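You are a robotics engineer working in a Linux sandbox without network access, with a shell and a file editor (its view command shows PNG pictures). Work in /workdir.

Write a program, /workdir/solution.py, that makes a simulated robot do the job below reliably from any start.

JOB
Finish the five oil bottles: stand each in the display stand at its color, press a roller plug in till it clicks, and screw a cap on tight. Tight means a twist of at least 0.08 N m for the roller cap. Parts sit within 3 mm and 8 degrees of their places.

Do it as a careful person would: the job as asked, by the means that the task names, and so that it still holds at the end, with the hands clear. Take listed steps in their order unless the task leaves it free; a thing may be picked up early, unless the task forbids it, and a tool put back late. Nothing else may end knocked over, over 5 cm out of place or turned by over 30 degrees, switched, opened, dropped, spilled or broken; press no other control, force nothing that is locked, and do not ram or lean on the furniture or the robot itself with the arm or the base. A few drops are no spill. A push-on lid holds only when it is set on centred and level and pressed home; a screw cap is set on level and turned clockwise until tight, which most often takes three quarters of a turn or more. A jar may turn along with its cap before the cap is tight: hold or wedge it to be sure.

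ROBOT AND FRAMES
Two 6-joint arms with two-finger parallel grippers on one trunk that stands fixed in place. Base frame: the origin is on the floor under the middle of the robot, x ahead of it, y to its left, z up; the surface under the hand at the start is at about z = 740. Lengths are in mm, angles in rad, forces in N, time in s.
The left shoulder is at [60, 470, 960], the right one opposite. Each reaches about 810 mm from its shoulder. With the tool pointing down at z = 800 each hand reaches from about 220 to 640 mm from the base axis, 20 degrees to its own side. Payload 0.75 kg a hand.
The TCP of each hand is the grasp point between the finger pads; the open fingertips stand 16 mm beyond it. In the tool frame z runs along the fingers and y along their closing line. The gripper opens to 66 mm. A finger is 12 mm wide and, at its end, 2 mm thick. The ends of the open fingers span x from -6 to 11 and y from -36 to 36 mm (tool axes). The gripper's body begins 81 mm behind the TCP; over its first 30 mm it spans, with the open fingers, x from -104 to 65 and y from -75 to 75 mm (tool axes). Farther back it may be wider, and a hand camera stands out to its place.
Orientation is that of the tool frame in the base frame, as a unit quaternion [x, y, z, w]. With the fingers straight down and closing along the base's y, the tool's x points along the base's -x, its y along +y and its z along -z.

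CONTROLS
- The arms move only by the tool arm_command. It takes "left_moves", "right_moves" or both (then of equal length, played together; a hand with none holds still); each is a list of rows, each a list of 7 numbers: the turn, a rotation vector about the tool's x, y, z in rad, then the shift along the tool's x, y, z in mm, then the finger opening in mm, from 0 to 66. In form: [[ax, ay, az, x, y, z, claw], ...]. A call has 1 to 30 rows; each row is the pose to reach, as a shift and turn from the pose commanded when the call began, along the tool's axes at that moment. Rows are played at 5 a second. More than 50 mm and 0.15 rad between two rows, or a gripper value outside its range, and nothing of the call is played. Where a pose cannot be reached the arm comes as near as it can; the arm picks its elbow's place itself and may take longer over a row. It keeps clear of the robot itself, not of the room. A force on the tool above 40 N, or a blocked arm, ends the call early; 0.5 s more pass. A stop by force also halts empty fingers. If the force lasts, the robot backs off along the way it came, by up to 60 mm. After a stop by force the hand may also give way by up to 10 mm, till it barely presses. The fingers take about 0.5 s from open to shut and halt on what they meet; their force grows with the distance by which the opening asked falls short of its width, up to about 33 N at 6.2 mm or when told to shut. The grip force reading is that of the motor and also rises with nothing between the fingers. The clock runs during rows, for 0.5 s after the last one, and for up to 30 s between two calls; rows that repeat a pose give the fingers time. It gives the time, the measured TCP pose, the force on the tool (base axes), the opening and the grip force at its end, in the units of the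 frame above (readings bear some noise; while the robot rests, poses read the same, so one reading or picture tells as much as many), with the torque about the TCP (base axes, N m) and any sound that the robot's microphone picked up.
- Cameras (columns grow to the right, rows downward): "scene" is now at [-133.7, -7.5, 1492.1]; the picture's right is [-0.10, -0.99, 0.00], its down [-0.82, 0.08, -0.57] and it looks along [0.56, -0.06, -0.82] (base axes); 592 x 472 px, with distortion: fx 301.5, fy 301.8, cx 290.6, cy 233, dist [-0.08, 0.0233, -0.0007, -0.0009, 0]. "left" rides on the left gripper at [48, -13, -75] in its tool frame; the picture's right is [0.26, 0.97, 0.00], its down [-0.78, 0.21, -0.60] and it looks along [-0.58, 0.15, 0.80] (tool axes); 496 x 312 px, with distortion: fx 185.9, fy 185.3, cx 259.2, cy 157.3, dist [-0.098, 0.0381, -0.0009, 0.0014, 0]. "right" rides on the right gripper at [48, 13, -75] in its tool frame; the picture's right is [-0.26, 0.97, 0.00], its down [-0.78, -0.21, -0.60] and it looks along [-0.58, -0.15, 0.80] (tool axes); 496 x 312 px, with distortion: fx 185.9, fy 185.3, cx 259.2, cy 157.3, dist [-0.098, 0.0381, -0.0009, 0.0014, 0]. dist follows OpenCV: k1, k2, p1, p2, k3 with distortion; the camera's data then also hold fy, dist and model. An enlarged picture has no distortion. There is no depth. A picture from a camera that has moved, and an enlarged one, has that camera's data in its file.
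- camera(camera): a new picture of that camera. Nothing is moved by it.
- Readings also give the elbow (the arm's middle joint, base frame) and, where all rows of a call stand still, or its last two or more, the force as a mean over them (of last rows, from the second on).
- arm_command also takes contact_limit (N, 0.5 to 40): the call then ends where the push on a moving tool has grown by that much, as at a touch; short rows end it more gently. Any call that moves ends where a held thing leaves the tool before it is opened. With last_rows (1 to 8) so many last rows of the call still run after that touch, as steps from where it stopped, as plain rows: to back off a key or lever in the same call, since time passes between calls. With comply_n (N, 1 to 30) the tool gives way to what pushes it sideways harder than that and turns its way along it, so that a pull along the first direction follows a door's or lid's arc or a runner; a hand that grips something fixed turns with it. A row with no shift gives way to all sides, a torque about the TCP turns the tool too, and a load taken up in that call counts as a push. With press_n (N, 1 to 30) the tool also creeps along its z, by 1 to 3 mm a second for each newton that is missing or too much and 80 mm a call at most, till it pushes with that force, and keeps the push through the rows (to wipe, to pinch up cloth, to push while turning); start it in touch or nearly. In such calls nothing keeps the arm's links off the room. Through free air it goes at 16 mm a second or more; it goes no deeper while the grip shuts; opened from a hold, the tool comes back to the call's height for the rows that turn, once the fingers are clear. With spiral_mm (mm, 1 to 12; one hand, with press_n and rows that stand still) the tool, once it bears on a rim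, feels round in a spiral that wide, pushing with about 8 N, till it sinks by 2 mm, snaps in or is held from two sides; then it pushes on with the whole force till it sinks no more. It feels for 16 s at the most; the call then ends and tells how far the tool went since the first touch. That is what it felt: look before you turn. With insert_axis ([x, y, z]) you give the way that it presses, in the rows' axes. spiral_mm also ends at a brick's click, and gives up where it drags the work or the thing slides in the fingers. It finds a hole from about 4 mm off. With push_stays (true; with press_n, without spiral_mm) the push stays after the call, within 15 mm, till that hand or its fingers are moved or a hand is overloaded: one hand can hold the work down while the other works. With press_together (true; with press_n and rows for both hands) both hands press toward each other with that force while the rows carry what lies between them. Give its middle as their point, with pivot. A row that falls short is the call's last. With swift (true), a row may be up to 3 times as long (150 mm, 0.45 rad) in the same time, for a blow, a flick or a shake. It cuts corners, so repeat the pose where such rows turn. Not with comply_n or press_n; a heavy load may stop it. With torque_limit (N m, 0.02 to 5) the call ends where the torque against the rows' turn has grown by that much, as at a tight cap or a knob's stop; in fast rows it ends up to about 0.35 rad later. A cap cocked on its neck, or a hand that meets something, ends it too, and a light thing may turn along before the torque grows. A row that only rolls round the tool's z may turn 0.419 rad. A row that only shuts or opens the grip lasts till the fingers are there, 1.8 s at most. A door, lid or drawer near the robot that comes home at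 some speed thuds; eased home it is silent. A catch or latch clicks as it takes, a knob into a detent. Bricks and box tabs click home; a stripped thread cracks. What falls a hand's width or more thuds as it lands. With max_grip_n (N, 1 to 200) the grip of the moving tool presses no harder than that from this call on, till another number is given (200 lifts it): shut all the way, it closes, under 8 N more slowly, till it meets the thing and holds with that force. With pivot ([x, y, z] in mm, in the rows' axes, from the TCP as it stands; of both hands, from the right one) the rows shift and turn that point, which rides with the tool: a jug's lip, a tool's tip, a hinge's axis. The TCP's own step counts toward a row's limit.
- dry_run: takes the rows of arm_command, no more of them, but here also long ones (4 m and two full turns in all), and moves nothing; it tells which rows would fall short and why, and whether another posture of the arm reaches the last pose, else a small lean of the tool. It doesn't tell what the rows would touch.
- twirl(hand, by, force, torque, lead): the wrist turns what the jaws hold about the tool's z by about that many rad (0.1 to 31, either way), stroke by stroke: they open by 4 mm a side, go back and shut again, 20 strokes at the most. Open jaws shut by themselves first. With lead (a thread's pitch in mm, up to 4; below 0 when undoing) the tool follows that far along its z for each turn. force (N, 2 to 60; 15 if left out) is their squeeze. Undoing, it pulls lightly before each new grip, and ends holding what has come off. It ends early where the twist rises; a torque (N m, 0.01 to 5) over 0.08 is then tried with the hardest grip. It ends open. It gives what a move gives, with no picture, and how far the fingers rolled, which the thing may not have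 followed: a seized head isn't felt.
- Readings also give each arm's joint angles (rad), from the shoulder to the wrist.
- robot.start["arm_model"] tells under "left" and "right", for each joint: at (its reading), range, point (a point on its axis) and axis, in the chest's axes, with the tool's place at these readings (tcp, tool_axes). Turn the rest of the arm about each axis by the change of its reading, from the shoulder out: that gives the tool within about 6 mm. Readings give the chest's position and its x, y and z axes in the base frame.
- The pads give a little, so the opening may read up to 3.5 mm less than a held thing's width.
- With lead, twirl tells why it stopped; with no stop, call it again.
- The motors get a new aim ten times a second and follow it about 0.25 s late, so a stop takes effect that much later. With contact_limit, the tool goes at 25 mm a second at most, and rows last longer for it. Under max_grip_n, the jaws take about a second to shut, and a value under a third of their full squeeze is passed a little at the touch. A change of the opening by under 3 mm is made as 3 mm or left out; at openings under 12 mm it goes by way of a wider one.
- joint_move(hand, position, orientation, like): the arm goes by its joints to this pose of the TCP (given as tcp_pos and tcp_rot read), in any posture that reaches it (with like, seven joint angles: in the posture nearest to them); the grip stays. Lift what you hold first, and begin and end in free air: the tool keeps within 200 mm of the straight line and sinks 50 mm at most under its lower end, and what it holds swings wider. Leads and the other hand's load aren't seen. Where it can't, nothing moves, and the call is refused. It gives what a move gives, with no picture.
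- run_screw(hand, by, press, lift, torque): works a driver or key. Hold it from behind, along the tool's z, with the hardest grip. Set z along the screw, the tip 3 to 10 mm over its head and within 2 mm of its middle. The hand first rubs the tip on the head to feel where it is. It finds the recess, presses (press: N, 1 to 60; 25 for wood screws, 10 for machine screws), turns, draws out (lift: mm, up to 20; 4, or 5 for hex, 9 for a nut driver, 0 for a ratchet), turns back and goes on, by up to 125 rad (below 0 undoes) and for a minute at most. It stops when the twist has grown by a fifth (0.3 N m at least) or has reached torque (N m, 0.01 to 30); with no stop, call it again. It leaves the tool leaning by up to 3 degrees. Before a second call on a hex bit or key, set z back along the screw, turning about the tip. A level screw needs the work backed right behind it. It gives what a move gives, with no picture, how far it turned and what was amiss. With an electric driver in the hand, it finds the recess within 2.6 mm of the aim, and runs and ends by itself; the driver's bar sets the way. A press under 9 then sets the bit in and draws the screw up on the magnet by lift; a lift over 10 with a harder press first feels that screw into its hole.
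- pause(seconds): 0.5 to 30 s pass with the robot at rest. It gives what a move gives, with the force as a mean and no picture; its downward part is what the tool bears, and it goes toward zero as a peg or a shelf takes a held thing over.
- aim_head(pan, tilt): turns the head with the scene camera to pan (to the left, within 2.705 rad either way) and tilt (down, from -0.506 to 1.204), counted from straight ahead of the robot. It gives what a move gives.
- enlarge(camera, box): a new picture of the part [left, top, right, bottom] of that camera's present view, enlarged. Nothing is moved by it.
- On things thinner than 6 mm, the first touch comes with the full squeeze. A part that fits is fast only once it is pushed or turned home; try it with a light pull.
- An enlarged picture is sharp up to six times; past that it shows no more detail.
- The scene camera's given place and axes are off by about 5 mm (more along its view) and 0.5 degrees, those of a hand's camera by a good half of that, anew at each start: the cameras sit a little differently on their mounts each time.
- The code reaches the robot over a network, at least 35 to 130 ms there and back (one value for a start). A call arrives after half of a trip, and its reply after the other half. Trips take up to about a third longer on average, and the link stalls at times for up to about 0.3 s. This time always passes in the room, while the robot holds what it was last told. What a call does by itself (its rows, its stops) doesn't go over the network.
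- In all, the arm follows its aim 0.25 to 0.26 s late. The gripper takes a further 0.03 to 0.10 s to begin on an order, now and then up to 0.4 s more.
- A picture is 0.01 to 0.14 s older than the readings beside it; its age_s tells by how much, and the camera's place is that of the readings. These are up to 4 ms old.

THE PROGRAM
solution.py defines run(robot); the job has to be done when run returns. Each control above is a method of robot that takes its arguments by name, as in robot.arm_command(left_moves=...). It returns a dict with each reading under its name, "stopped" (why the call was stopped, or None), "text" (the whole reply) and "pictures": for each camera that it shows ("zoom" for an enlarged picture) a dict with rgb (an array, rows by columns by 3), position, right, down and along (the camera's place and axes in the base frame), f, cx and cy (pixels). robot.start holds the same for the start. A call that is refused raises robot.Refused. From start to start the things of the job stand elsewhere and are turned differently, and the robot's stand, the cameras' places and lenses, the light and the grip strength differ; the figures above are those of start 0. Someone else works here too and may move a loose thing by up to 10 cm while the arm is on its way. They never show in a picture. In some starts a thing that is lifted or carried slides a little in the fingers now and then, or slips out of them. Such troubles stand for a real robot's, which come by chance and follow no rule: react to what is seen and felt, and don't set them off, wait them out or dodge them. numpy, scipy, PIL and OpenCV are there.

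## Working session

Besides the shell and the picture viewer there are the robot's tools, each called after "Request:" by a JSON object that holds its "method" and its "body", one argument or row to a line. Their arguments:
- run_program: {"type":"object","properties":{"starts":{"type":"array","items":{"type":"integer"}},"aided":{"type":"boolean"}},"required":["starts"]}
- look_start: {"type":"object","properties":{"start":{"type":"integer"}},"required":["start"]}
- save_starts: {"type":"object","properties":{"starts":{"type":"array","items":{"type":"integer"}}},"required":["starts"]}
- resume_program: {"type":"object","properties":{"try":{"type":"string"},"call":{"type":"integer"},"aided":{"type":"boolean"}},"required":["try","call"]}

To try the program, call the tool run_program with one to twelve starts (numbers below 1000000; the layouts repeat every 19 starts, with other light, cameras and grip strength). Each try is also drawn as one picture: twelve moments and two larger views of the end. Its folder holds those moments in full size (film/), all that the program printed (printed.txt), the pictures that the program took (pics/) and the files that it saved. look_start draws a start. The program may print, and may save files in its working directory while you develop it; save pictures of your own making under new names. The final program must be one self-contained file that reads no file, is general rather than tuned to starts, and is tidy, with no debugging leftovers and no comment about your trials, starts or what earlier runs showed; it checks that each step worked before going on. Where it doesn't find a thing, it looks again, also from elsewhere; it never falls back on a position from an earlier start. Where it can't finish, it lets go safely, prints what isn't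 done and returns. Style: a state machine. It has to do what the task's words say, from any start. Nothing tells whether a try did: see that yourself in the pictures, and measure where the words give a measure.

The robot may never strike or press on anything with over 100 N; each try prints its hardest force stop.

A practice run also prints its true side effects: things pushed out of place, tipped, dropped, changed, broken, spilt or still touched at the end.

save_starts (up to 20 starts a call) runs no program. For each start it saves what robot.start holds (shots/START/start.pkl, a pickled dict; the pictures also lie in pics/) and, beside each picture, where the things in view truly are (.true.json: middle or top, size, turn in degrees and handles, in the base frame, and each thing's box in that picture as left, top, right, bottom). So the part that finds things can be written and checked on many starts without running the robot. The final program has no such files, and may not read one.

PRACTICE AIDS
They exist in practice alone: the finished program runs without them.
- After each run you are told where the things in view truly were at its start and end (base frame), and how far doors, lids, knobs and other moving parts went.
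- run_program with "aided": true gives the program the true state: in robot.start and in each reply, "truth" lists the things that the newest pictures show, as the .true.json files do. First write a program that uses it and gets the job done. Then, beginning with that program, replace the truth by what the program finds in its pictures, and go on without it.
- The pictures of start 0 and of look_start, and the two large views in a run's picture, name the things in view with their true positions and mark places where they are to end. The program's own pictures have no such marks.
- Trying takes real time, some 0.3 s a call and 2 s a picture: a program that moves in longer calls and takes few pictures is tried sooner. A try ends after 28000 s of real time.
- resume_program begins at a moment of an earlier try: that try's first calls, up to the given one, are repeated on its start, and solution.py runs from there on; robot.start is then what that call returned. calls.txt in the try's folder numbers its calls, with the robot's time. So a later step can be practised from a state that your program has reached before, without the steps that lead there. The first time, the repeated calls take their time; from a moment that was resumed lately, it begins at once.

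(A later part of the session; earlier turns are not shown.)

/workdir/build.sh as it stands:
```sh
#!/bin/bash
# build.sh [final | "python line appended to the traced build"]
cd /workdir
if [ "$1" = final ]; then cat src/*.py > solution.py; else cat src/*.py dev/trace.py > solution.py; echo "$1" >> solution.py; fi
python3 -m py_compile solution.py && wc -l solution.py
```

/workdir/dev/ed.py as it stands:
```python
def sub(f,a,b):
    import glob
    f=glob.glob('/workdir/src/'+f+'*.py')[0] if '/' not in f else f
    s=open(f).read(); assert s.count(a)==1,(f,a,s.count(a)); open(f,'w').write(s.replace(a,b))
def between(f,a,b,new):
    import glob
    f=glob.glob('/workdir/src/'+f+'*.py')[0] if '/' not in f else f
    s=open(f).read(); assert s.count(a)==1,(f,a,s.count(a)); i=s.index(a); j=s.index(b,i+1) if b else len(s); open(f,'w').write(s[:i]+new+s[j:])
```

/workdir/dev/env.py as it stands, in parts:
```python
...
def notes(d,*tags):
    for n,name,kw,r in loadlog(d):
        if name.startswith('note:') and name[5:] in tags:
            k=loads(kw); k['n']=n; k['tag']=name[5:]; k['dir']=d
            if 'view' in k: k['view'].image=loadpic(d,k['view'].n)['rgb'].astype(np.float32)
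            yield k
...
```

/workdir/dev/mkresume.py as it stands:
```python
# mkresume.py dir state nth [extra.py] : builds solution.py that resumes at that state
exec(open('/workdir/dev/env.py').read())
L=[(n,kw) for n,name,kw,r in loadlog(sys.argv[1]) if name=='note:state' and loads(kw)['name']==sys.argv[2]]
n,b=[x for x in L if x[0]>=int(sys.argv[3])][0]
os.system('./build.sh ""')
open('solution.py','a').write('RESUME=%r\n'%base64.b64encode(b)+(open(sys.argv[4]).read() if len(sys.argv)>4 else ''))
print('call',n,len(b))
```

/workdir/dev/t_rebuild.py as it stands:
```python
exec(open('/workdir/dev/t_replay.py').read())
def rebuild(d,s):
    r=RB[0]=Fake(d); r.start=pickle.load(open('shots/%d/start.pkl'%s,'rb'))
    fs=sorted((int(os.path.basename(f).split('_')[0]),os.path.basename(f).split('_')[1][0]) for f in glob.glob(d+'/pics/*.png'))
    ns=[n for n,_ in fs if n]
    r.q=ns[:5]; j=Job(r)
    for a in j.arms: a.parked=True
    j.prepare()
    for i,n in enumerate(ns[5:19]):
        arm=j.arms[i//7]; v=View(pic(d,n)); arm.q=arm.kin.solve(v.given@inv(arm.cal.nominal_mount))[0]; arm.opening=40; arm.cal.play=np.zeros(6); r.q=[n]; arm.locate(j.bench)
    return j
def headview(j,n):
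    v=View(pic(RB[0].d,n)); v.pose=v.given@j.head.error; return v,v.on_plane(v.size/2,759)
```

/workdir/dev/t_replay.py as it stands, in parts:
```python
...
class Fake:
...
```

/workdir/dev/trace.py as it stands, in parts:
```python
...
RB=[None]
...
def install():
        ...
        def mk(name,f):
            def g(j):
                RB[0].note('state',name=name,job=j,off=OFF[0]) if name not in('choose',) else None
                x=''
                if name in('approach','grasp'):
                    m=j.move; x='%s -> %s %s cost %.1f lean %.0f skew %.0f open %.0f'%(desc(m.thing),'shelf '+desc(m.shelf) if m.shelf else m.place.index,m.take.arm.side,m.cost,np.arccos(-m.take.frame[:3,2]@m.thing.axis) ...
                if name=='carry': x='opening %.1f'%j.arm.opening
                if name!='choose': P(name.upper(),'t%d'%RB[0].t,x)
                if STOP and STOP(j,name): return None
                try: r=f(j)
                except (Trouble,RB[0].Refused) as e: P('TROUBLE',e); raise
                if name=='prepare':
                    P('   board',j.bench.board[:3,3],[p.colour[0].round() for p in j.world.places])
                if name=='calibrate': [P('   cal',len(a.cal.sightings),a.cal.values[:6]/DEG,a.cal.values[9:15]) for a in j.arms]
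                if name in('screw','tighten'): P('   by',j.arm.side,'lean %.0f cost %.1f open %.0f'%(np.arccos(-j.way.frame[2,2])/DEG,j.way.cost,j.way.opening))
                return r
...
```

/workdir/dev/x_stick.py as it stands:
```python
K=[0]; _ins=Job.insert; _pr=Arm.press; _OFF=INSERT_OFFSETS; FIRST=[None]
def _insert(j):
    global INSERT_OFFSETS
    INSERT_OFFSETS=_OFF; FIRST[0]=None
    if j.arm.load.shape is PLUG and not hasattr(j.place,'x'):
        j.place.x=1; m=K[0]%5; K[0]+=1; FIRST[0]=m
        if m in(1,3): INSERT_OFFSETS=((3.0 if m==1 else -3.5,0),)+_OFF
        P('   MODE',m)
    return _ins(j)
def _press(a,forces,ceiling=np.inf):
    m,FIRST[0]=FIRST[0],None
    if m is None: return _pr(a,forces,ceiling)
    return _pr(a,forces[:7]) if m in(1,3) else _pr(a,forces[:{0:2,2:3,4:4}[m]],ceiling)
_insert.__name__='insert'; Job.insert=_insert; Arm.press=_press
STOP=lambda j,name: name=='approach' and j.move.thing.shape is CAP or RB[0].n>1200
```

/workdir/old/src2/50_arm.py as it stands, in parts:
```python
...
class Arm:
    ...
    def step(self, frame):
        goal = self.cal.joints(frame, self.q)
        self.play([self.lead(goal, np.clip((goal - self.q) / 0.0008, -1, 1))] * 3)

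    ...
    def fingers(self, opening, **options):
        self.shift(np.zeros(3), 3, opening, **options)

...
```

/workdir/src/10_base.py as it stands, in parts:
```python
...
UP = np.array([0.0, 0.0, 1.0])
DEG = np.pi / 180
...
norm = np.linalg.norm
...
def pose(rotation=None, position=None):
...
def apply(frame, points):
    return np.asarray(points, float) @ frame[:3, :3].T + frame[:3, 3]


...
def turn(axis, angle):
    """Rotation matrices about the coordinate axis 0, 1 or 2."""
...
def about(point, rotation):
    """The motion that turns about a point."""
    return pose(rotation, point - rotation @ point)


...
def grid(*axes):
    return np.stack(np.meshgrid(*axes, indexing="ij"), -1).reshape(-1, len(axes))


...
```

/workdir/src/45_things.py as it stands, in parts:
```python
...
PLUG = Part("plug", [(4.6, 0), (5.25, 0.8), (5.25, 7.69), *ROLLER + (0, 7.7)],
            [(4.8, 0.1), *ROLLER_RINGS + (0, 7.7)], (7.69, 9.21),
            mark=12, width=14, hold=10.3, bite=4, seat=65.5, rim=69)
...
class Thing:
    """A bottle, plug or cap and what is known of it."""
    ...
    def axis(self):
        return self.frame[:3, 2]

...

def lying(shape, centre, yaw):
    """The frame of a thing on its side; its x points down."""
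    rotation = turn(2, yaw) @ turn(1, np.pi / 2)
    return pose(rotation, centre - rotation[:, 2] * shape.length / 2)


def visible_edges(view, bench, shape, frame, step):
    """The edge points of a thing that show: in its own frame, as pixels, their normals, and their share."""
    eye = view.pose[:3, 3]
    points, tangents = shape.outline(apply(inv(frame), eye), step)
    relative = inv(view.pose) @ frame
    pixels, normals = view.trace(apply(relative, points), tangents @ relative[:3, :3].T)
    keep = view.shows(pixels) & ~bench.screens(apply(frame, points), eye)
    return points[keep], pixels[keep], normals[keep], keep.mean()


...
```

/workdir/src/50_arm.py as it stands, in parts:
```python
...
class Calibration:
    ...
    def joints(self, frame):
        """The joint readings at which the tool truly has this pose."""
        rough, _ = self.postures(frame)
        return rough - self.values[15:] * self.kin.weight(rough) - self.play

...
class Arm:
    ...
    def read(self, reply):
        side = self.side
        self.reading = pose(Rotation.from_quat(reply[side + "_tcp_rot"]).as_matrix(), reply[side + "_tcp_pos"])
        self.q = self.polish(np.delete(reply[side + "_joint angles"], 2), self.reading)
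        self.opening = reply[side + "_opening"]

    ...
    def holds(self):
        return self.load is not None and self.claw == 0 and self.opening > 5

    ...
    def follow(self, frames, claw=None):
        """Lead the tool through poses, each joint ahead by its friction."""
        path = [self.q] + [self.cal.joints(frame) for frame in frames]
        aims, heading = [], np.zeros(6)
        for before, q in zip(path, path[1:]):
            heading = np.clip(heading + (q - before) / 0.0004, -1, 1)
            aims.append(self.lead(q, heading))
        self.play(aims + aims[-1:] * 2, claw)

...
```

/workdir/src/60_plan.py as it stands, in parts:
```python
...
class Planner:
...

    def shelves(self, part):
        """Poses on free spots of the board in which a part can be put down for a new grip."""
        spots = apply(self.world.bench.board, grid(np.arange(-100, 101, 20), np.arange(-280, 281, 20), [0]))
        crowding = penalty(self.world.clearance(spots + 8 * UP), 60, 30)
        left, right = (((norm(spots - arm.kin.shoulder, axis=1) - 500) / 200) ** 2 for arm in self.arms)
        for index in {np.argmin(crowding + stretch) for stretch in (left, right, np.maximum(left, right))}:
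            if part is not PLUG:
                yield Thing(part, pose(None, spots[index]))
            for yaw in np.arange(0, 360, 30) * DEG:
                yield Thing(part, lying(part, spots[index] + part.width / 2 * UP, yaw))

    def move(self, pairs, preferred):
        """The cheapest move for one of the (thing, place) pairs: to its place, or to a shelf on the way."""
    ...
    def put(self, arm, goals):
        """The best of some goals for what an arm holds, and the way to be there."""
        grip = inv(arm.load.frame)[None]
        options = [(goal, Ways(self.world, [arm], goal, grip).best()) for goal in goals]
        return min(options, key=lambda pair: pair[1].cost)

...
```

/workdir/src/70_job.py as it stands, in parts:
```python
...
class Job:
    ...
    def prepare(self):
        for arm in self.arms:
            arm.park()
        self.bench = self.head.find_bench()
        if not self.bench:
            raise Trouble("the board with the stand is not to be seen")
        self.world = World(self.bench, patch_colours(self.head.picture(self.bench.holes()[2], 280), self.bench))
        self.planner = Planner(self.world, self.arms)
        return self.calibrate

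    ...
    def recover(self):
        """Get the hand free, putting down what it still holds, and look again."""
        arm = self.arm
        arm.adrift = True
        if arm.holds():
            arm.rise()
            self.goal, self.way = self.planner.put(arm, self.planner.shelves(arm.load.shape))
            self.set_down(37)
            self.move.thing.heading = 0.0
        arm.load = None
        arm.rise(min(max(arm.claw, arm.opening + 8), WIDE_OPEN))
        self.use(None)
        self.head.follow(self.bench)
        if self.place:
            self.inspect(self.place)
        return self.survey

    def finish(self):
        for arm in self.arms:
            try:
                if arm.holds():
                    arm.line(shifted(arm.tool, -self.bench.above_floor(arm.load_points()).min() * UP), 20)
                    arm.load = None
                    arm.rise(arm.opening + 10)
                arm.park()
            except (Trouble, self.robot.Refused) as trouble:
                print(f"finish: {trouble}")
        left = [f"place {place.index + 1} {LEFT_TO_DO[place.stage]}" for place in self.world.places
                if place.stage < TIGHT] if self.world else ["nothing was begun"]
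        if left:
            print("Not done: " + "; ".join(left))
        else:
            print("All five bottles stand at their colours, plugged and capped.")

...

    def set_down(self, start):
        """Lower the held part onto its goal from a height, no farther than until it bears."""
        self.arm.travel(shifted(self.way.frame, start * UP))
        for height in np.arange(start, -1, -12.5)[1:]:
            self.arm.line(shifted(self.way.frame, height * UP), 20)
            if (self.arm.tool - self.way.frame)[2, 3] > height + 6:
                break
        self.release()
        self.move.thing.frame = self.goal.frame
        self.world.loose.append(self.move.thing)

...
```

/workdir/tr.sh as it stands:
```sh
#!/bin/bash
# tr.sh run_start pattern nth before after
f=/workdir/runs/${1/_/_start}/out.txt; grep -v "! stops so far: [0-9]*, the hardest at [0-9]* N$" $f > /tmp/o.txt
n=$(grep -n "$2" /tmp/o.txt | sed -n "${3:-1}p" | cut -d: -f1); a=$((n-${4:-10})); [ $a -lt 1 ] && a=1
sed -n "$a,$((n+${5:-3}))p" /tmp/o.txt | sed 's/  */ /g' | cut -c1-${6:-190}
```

Request:
{"method": "run_program", "body": {
  "starts": [217,200,221,220],
  "aided": true
}}

```text
start 217: the program ran to its end; ended at 667 s after 361 calls; force stops 1, the hardest at 40 N; side effects: roller plug2 is still touched; roller cap3 is still touched; picture: runs/048_start217/film.png
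truly, at the start (base frame, mm): lavender blend bottle middle [369.0, 2.0, 783.0], turned -84.0 degrees; mint blend bottle middle [373.0, 178.0, 783.0], turned -92.0 degrees; rose blend bottle middle [331.0, -23.0, 774.0], turned 147.0 degrees; lemon blend bottle middle [355.0, 114.0, 783.0], turned -4.0 degrees; juniper blend bottle middle [302.0, 77.0, 750.0], turned -90.0 degrees; roller plug middle [402.0, -200.0, 765.0], turned 0.0 degrees; roller cap middle [479.0, -262.0, 759.0], turned 154.0 degrees; roller plug middle [335.0, -239.0, 747.0], turned -7.0 degrees; roller cap middle [434.0, -326.0, 759.0], turned -179.0 degrees; roller plug middle [402.0, -290.0, 765.0], turned 0.0 degrees; roller cap middle [493.0, -458.0, 750.0], turned 6.0 degrees; roller plug middle [356.0, -353.0, 756.0], turned -126.0 degrees; roller cap middle [557.0, -285.0, 765.0], turned 0.0 degrees; roller plug middle [318.0, -374.0, 747.0], turned -176.0 degrees; roller cap middle [517.0, -324.0, 759.0], turned -83.0 degrees; bottling board middle [487.0, -110.0, 752.0], turned -90.0 degrees
truly, at the end (base frame, mm): lavender blend bottle middle [540.0, -18.0, 791.0], turned -165.0 degrees; mint blend bottle middle [540.0, -65.0, 791.0], turned -168.0 degrees; rose blend bottle middle [540.0, -112.0, 791.0], turned 178.0 degrees; lemon blend bottle middle [540.0, -159.0, 791.0], turned -64.0 degrees; roller plug middle [540.0, -18.0, 830.0], turned -149.0 degrees; roller cap middle [479.0, -262.0, 759.0], turned 154.0 degrees; roller plug middle [335.0, -239.0, 747.0], turned -7.0 degrees; roller cap middle [434.0, -326.0, 759.0], turned -179.0 degrees; roller plug middle [413.0, -191.0, 813.0], turned -167.0 degrees; roller cap middle [493.0, -458.0, 750.0], turned 6.0 degrees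; roller plug middle [356.0, -353.0, 756.0], turned -126.0 degrees; roller plug middle [318.0, -374.0, 747.0], turned -176.0 degrees; roller cap middle [517.0, -324.0, 759.0], turned -83.0 degrees; bottling board middle [487.0, -110.0, 752.0], turned -90.0 degrees; display stand middle [532.0, -112.0, 763.0], turned -90.0 degrees; bottle leaflet middle [791.0, -131.0, 873.0], turned -90.0 degrees
insert: the plug has tipped between the fingers
recover: the right arm fell short of its aim
recover: the right arm fell short of its aim
recover: the right arm fell short of its aim
recover: the right arm fell short of its aim
recover: the right arm fell short of its aim
recover: the right arm fell short of its aim
recover: the right arm fell short of its aim
recover: the right arm fell short of its aim
recover: the right arm fell short of its aim
recover: the right arm fell short of its aim
recover: the right arm fell short of its aim
recover: the right arm fell short of its aim
recover: the right arm fell short of its aim
recover: the right arm fell short of its aim
recover: the right arm fell short of its aim
recover: the right arm fell short of its aim
recover: the right arm fell short of its aim
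recover: the right arm fell short of its aim
recover: the right arm fell short of its aim
recover: the right arm fell short of its aim
recover: the right arm fell short of its aim
recover: the right arm fell short of its aim
recover: the right arm fell short of its aim
recover: the right arm fell short of its aim
recover: the right arm fell short of its aim
recover: the right arm fell short of its aim
recover: the right arm fell short of its aim
recover: the right arm fell short of its aim
recover: the right arm fell short of its aim
finish: the right arm stopped in row 12 (right hand): the force on the tool passed its limit at 40 N (the readings are from after the stop); the commanded pose is now the measured one
Not done: place 1 has no plug; place 2 has no plug; place 3 has no plug; place 4 has no plug; place 5 has no cap

start 200: the program ran to its end; ended at 808 s after 412 calls; force stops 0; side effects: none; picture: runs/048_start200/film.png
truly, at the start (base frame, mm): lavender blend bottle middle [367.0, 121.0, 787.0], turned 0.0 degrees; mint blend bottle middle [317.0, 354.0, 750.0], turned 176.0 degrees; rose blend bottle middle [258.0, 19.0, 750.0], turned 91.0 degrees; lemon blend bottle middle [327.0, 253.0, 783.0], turned -9.0 degrees; juniper blend bottle middle [303.0, 215.0, 783.0], turned 100.0 degrees; roller plug middle [328.0, -30.0, 756.0], turned -87.0 degrees; roller cap middle [397.0, -195.0, 759.0], turned -14.0 degrees; roller plug middle [324.0, -76.0, 756.0], turned 146.0 degrees; roller cap middle [402.0, -248.0, 759.0], turned -9.0 degrees; roller plug middle [301.0, -190.0, 756.0], turned 158.0 degrees; roller cap middle [415.0, -304.0, 759.0], turned 95.0 degrees; roller plug middle [352.0, -235.0, 765.0], turned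 0.0 degrees; roller cap middle [574.0, -179.0, 759.0], turned -179.0 degrees; roller plug middle [352.0, -280.0, 765.0], turned 0.0 degrees; roller cap middle [552.0, -255.0, 759.0], turned -92.0 degrees; bottling board middle [437.0, -10.0, 752.0], turned -90.0 degrees
truly, at the end (base frame, mm): lavender blend bottle middle [490.0, 84.0, 791.0], turned -78.0 degrees; mint blend bottle middle [490.0, 37.0, 791.0], turned 91.0 degrees; rose blend bottle middle [490.0, -10.0, 791.0], turned -110.0 degrees; lemon blend bottle middle [490.0, -57.0, 791.0], turned -109.0 degrees; juniper blend bottle middle [490.0, -105.0, 791.0], turned -9.0 degrees; roller plug middle [490.0, 84.0, 830.0], turned 119.0 degrees; roller cap middle [397.0, -195.0, 759.0], turned -14.0 degrees; roller plug middle [490.0, -105.0, 830.0], turned 87.0 degrees; roller cap middle [402.0, -248.0, 759.0], turned -9.0 degrees; roller plug middle [490.0, -57.0, 830.0], turned 96.0 degrees; roller cap middle [415.0, -304.0, 759.0], turned 95.0 degrees; roller plug middle [490.0, -10.0, 830.0], turned 120.0 degrees; roller cap middle [574.0, -179.0, 759.0], turned -179.0 degrees; roller plug middle [490.0, 37.0, 830.0], turned 136.0 degrees; roller cap middle [552.0, -255.0, 759.0], turned -92.0 degrees; display stand middle [482.0, -10.0, 763.0], turned -90.0 degrees

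start 221: the program ran to its end; ended at 884 s after 430 calls; force stops 0; side effects: none; picture: runs/048_start221/film.png
truly, at the start (base frame, mm): lavender blend bottle middle [386.0, -65.0, 783.0], turned -128.0 degrees; mint blend bottle middle [372.0, 199.0, 750.0], turned 179.0 degrees; rose blend bottle middle [384.0, -106.0, 783.0], turned 21.0 degrees; lemon blend bottle middle [371.0, 121.0, 783.0], turned 63.0 degrees; juniper blend bottle middle [451.0, -11.0, 783.0], turned 175.0 degrees; roller plug middle [369.0, -216.0, 756.0], turned 14.0 degrees; roller cap middle [500.0, -313.0, 759.0], turned 36.0 degrees; roller plug middle [324.0, -299.0, 747.0], turned -126.0 degrees; roller cap middle [510.0, -378.0, 759.0], turned 100.0 degrees; roller plug middle [425.0, -318.0, 756.0], turned -8.0 degrees; roller cap middle [495.0, -420.0, 759.0], turned -27.0 degrees; roller plug middle [430.0, -380.0, 756.0], turned 146.0 degrees; roller cap middle [596.0, -311.0, 759.0], turned 55.0 degrees; roller plug middle [431.0, -412.0, 756.0], turned -136.0 degrees; roller cap middle [599.0, -374.0, 759.0], turned -66.0 degrees; bottling board middle [487.0, -160.0, 752.0], turned -90.0 degrees
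truly, at the end (base frame, mm): lavender blend bottle middle [540.0, -67.0, 791.0], turned 145.0 degrees; mint blend bottle middle [539.0, -115.0, 791.0], turned 11.0 degrees; rose blend bottle middle [539.0, -162.0, 791.0], turned 36.0 degrees; lemon blend bottle middle [540.0, -208.0, 791.0], turned 12.0 degrees; juniper blend bottle middle [540.0, -256.0, 791.0], turned 67.0 degrees; roller plug middle [539.0, -115.0, 830.0], turned 89.0 degrees; roller cap middle [499.0, -313.0, 759.0], turned 36.0 degrees; roller plug middle [540.0, -67.0, 830.0], turned -124.0 degrees; roller cap middle [510.0, -378.0, 759.0], turned 100.0 degrees; roller plug middle [539.0, -162.0, 830.0], turned 94.0 degrees; roller cap middle [495.0, -420.0, 759.0], turned -27.0 degrees; roller plug middle [540.0, -208.0, 830.0], turned 92.0 degrees; roller cap middle [596.0, -311.0, 759.0], turned 55.0 degrees; roller plug middle [540.0, -256.0, 830.0], turned 74.0 degrees; roller cap middle [598.0, -374.0, 759.0], turned -66.0 degrees; display stand middle [532.0, -162.0, 763.0], turned -90.0 degrees

start 220: the program ran to its end; ended at 897 s after 467 calls; force stops 0; side effects: none; picture: runs/048_start220/film.png
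truly, at the start (base frame, mm): lavender blend bottle middle [306.0, 99.0, 750.0], turned -92.0 degrees; mint blend bottle middle [418.0, 294.0, 774.0], turned -15.0 degrees; rose blend bottle middle [356.0, 6.0, 783.0], turned 145.0 degrees; lemon blend bottle middle [372.0, 195.0, 783.0], turned -65.0 degrees; juniper blend bottle middle [417.0, 119.0, 787.0], turned 36.0 degrees; roller plug middle [315.0, -157.0, 747.0], turned 135.0 degrees; roller cap middle [464.0, -195.0, 759.0], turned 38.0 degrees; roller plug middle [362.0, -219.0, 756.0], turned 127.0 degrees; roller cap middle [487.0, -285.0, 765.0], turned 0.0 degrees; roller plug middle [402.0, -240.0, 765.0], turned 0.0 degrees; roller cap middle [487.0, -335.0, 765.0], turned 0.0 degrees; roller plug middle [370.0, -260.0, 756.0], turned -82.0 degrees; roller cap middle [557.0, -235.0, 765.0], turned 0.0 degrees; roller plug middle [349.0, -302.0, 756.0], turned 177.0 degrees; roller cap middle [604.0, -286.0, 759.0], turned 97.0 degrees; bottling board middle [487.0, -60.0, 752.0], turned -90.0 degrees
truly, at the end (base frame, mm): lavender blend bottle middle [539.0, 35.0, 791.0], turned 23.0 degrees; mint blend bottle middle [539.0, -12.0, 791.0], turned 13.0 degrees; rose blend bottle middle [539.0, -59.0, 791.0], turned 165.0 degrees; lemon blend bottle middle [539.0, -106.0, 791.0], turned -76.0 degrees; juniper blend bottle middle [538.0, -153.0, 791.0], turned -24.0 degrees; roller cap middle [464.0, -194.0, 759.0], turned 38.0 degrees; roller plug middle [539.0, -106.0, 830.0], turned 91.0 degrees; roller cap middle [487.0, -285.0, 765.0], turned 0.0 degrees; roller cap middle [487.0, -335.0, 765.0], turned 0.0 degrees; roller plug middle [538.0, -153.0, 830.0], turned 89.0 degrees;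 roller cap middle [557.0, -235.0, 765.0], turned 0.0 degrees; roller cap middle [604.0, -286.0, 759.0], turned 97.0 degrees; display stand middle [530.0, -59.0, 763.0], turned -90.0 degrees; bottling board middle [487.0, -60.0, 752.0], turned -90.0 degrees; bottle leaflet middle [812.0, -38.0, 873.0], turned -100.0 degrees
```

```bash
cd /workdir && for s in 200 221 220 217; do echo "== $s"; awk '/MODE/{printf "\nM%s ",$3} / press /{printf "P%s%s ",substr($3,1,1),$NF} /fit sticks/{split($5,a,"/"); printf "%s ",a[1]} /TROUBLE/{if(n++<3)printf "!%s_%s ",$5,$6} /examine/{printf "e%s ",$5} /PRESS_HOME/{printf "PH "}' runs/048_start$s/out.txt; echo; done; ./tr.sh 048_217 TROUBLE 1 7 7 330
```

```text
== 200
e1 e1 e1 e1 e1 
M0 PF2 0.59 0.78 e2 PH PT2 e3 
M1 PT5 e3 
M2 PF3 0.59 0.80 e2 PH PT4 e3 
M3 PF7 0.80 0.50 PT6 e3 
M4 PF4 0.58 0.76 e2 PH PT6 e3 
== 221
e1 e1 e1 e1 e1 
M0 PF2 0.49 0.74 e2 PH PT5 e3 
M1 PT6 e3 
M2 PF3 0.54 0.77 e2 PH PT5 e3 
M3 PF7 0.58 0.81 e2 PH PT5 e3 
M4 PT4 e3 
== 220
e1 e1 e1 e1 e1 
M0 PF2 0.51 0.77 e2 PH PT4 e3 
M1 PF7 0.63 0.78 e2 PH PF8 e2 PH PT8 e3 
M2 PF3 0.58 0.72 e2 PH PT2 e3 
M3 PF7 0.81 0.54 PT8 e3 
M4 PT4 e3 
== 217
e1 e1 e1 e1 e1 
M0 PF2 0.56 0.84 e2 PH PT2 e3 
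M1 PF7 0.68 0.49 !has_tipped !arm_fell !arm_fell 
 270 fit sticks share 0.68/131 [ 0.1 -0.5] [ 0.3 0.2 -0.2] err [-0.6 0.7 0.3] tilt 0/1
 270 fit sticks share 0.49/93 [0.1 0.0] [0.4 0.2 0.7] err [-0.2 0.7 13.9] tilt 0/0
 272 fit check_load share 0.68/23 [ 0.0 -0.5] [ 2.8 -0.0 1.2] err [-0.3 0.6 -0.5] tilt 36/29
 272 fit check_load share 0.30/14 [-0.0 0.3] [ 2.0 -0.2 2.0] err [-1.2 0.3 -0.6] tilt 36/14
 272 fit check_load share 0.20/11 [-0.0 0.2] [1.5 0.0 2.0] err [-1.9 0.3 -1.2] tilt 36/0
 272 fit check_load share 0.18/11 [0.0 0.2] [ 0.7 -0.1 2.0] err [-2.7 0.0 -1.3] tilt 36/14
 272 fit check_load share 0.14/10 [-0.1 0.3] [-0.1 -0.1 0.9] err [-4.1 -0.2 -2.0] tilt 36/28
 272 TROUBLE the plug has tipped between the fingers
 272 RECOVER t563 
 275 ! right hand out of reach, approached as far as the arm can: row 18 (row 18: joint 5 at its end (1 is at the shoulder); short by 15.0 mm and 0.07 rad)
 275 TROUBLE the right arm fell short of its aim
 275 RECOVER t570 
 278 ! right hand out of reach, approached as far as the arm can: row 1 (row 1: joint 5 at its end (1 is at the shoulder); short by 11.0 mm and 0.07 rad)
 278 TROUBLE the right arm fell short of its aim
 278 RECOVER t573 
```

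```bash
cd /workdir && grep -n "lying(" src/*.py; python3 - <<'E'
exec(open('/workdir/dev/ed.py').read())
between('45','def lying(','def visible_edges','''def lying(shape, centre, yaw, slope=0.0):
    """The frame of a thing on its side; its x points down."""
    rotation = turn(2, yaw) @ turn(1, np.pi / 2 - slope)
    return pose(rotation, centre - rotation[:, 2] * shape.length / 2)


''')
sub('60','def shelves(self, part):','def shelves(self, part, slopes=(0,)):')
sub('60','''            for yaw in np.arange(0, 360, 30) * DEG:
                yield Thing(part, lying(part, spots[index] + part.width / 2 * UP, yaw))
''','''            for yaw, slope in grid(np.arange(0, 360, 30) * DEG, slopes):
                rise = (part.width * np.cos(slope) + part.length * abs(np.sin(slope))) / 2
                yield Thing(part, lying(part, spots[index] + rise * UP, yaw, slope))
''')
sub('60','''        """The best of some goals for what an arm holds, and the way to be there."""''','''        """The best of some goals for what an arm holds, flat or upright if it can be, and the way to be there."""''')
sub('60','''        return min(options, key=lambda pair: pair[1].cost)''','''        return min(options, key=lambda pair: pair[1].cost + 5 * abs(pair[0].axis[2]) * norm(pair[0].axis[:2]))''')
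sub('50','''        path = [self.q] + [self.cal.joints(frame) for frame in frames]
        aims, heading''','''        path = [self.q] + [self.cal.joints(frame).clip(self.kin.low + 0.02, self.kin.high - 0.02) for frame in frames]
        aims, heading''')
between('70','''        if arm.holds():
            arm.rise()
            self.goal''','''        arm.load = None
        arm.rise(min(''','''        self.put_aside()
''')
between('70','''        for arm in self.arms:
            try:
                if arm.holds():''','''            except (Trouble, self.robot.Refused) as trouble:
                print(f"finish''','''        for step in (self.put_aside, *(arm.park for arm in self.arms)):
            try:
                step()
''')
sub('70','''    def set_down(self, start):''','''    def put_aside(self):
        """Lay what the hand still holds on a free spot, however it sits in the fingers."""
        arm = self.arm
        if arm.holds():
            arm.rise()
            shelves = self.planner.shelves(arm.load.shape, np.arange(-40, 41, 20) * DEG)
            self.goal, self.way = self.planner.put(arm, shelves)
            self.set_down(37)
            self.move.thing.heading = 0.0

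    def set_down(self, start):''')
E
grep -n -A3 "def grid" src/10_base.py
cat > /tmp/a.py <<'E'
exec(open('/workdir/dev/t_rebuild.py').read())
RB[0]=Fake('x')
j=[k for k in notes('runs/048_start217','state') if k['name']=='recover'][0]['job']; a=j.arm; f0=a.load.frame
for s in (0,-20,-40,-60,-90,60,90):
    a.load.frame=about(apply(f0,14*UP),turn(1,s*DEG))@f0; t=time.process_time()
    g,w=j.planner.put(a,j.planner.shelves(PLUG,np.arange(-40,41,20)*DEG)); print(s,'lean %.0f'%(np.arccos(-a.load.frame[2,2])/DEG),'cost %.2f slope %.0f'%(w.cost,np.arcsin(g.axis[2])/DEG),g.centre,'%.1fs'%(time.process_time()-t))
E
python3 /tmp/a.py; python3 dev/mkresume.py runs/048_start217 recover 1 dev/x_stick.py
```

```text
src/45_things.py:107:def lying(shape, centre, yaw):
src/60_plan.py:102:                yield Thing(part, lying(part, spots[index] + part.width / 2 * UP, yaw))
91:def grid(*axes):
92-    return np.stack(np.meshgrid(*axes, indexing="ij"), -1).reshape(-1, len(axes))
93-
94-
0 lean 3 cost 0.08 slope 40 [ 521.8 -389.0  761.9] 0.4s
-20 lean 17 cost 0.10 slope 20 [ 521.8 -389.0  759.6] 0.4s
-40 lean 37 cost 0.19 slope 0 [ 521.8 -389.0  756.0] 0.4s
-60 lean 57 cost 0.04 slope 0 [ 521.8 -389.0  756.0] 0.5s
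-90 lean 87 cost 0.00 slope 0 [ 521.8 -389.0  756.0] 0.6s
60 lean 63 cost 0.03 slope 0 [ 521.8 -389.0  756.0] 0.6s
90 lean 93 cost 0.00 slope 0 [ 521.8 -389.0  756.0] 0.6s
2024 solution.py
call 272 78898
```

Request:
{"method": "resume_program", "body": {
  "try": "048_start217",
  "call": 272,
  "aided": true
}}

```text
start 217: the program ran to its end; ended at 1065 s after 238 calls; force stops 0; side effects: none; picture: runs/049_start217/film.png
truly, at the start (base frame, mm): lavender blend bottle middle [369.0, 2.0, 783.0], turned -84.0 degrees; mint blend bottle middle [373.0, 178.0, 783.0], turned -92.0 degrees; rose blend bottle middle [331.0, -23.0, 774.0], turned 147.0 degrees; lemon blend bottle middle [355.0, 114.0, 783.0], turned -4.0 degrees; juniper blend bottle middle [302.0, 77.0, 750.0], turned -90.0 degrees; roller plug middle [402.0, -200.0, 765.0], turned 0.0 degrees; roller cap middle [479.0, -262.0, 759.0], turned 154.0 degrees; roller plug middle [335.0, -239.0, 747.0], turned -7.0 degrees; roller cap middle [434.0, -326.0, 759.0], turned -179.0 degrees; roller plug middle [402.0, -290.0, 765.0], turned 0.0 degrees; roller cap middle [493.0, -458.0, 750.0], turned 6.0 degrees; roller plug middle [356.0, -353.0, 756.0], turned -126.0 degrees; roller cap middle [557.0, -285.0, 765.0], turned 0.0 degrees; roller plug middle [318.0, -374.0, 747.0], turned -176.0 degrees; roller cap middle [517.0, -324.0, 759.0], turned -83.0 degrees; bottling board middle [487.0, -110.0, 752.0], turned -90.0 degrees
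truly, at the end (base frame, mm): lavender blend bottle middle [541.0, -18.0, 791.0], turned -165.0 degrees; mint blend bottle middle [542.0, -65.0, 791.0], turned -168.0 degrees; rose blend bottle middle [542.0, -112.0, 791.0], turned 178.0 degrees; lemon blend bottle middle [543.0, -159.0, 791.0], turned -61.0 degrees; juniper blend bottle middle [543.0, -206.0, 791.0], turned 24.0 degrees; roller plug middle [541.0, -18.0, 830.0], turned -149.0 degrees; roller cap middle [479.0, -262.0, 759.0], turned 154.0 degrees; roller plug middle [543.0, -206.0, 830.0], turned 117.0 degrees; roller cap middle [434.0, -326.0, 759.0], turned -179.0 degrees; roller plug middle [542.0, -65.0, 830.0], turned 149.0 degrees; roller cap middle [493.0, -458.0, 750.0], turned 6.0 degrees; roller plug middle [542.0, -159.0, 830.0], turned -4.0 degrees; roller cap middle [557.0, -285.0, 765.0], turned 0.0 degrees; roller cap middle [517.0, -324.0, 759.0], turned -83.0 degrees; display stand middle [534.0, -112.0, 763.0], turned -89.0 degrees; bottling board middle [487.0, -110.0, 752.0], turned -90.0 degrees
insert: the plug does not sit in the fingers as expected
```

```bash
cd /workdir && awk '/MODE/{printf "\nM%s ",$3} / press /{printf "P%s%s ",substr($3,1,1),$NF} /fit sticks/{split($5,a,"/"); printf "%s ",a[1]} /TROUBLE/{if(n++<3)printf "!%s_%s ",$5,$6} /examine/{printf "e%s ",$5} /PRESS_HOME/{printf "PH "}' runs/049_start217/out.txt; echo; ./tr.sh 049_217 TROUBLE 1 9 5 150; grep -h "fit check_load" runs/044_start*/out.txt runs/036_start*/out.txt | awk '{split($5,a,"/"); print a[1]}' | sort -n | awk '$1>=0.38' | head -40 | tr '\n' ' '
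```

```text
e1 PT4 e3 
M0 PF2 0.59 0.77 e2 PH PT3 e3 
M1 PF7 0.84 0.54 !does_not e1 PT6 e3 
M2 PF3 0.57 0.87 e2 PH PT2 e3 
 115 press False sank [-3.3 3.2 -8.1] steps 7
 116 line [-0.8 -0.2 -2.3]
 117 fit sticks share 0.84/127 [-0.3 -0.7] [ 0.3 0.9 -0.8] err [-1.3 2.2 -0.4] tilt 0/1
 117 fit sticks share 0.54/90 [0.1 0.1] [-0.1 1.1 0.8] err [-1.2 2.1 7.2] tilt 0/0
 119 fit check_load share 0.21/16 [-0.1 -0.3] [-0.1 -0.3 -0.1] err [-4.5 3.2 -4.9] tilt 45/28
 119 fit check_load share 0.24/23 [-0.0 0.6] [-0.5 0.2 -1.2] err [-5.0 3.9 -6.2] tilt 45/13
 119 fit check_load share 0.27/24 [0.1 0.8] [-0.5 0.5 -0.6] err [-5.7 4.4 -5.6] tilt 45/1
 119 fit check_load share 0.17/12 [-0.0 -0.1] [ 0.1 -0.0 0.2] err [-6.0 4.0 -4.7] tilt 45/14
 119 fit check_load share 0.24/14 [0.1 0.5] [-0.5 0.2 1.6] err [-6.3 4.4 -3.1] tilt 45/29
 119 TROUBLE the plug does not sit in the fingers as expected
 119 RECOVER t797 
 124 line [-0.6 -0.8 -0.6]
 125 line [-1.3 -0.8 -1.2]
 126 line [1.2 4.5 5.1]
 130 follow [ 0.0 0.0 -0.0] [ 0.0 0.0 -0.0]
0.38 0.38 0.38 0.38 0.38 0.38 0.38 0.38 0.38 0.39 0.39 0.39 0.39 0.39 0.39 0.40 0.40 0.40 0.40 0.40 0.40 0.40 0.41 0.41 0.42 0.42 0.42 0.42 0.42 0.42 0.43 0.43 0.43 0.43 0.43 0.43 0.43 0.43 0.44 0.44 
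```

```bash
cd /workdir && ./build.sh final && awk 'length>120' solution.py | wc -l; cp solution.py old/final_050.py; cp -r src old/src_050
```

```text
1898 solution.py
0
```

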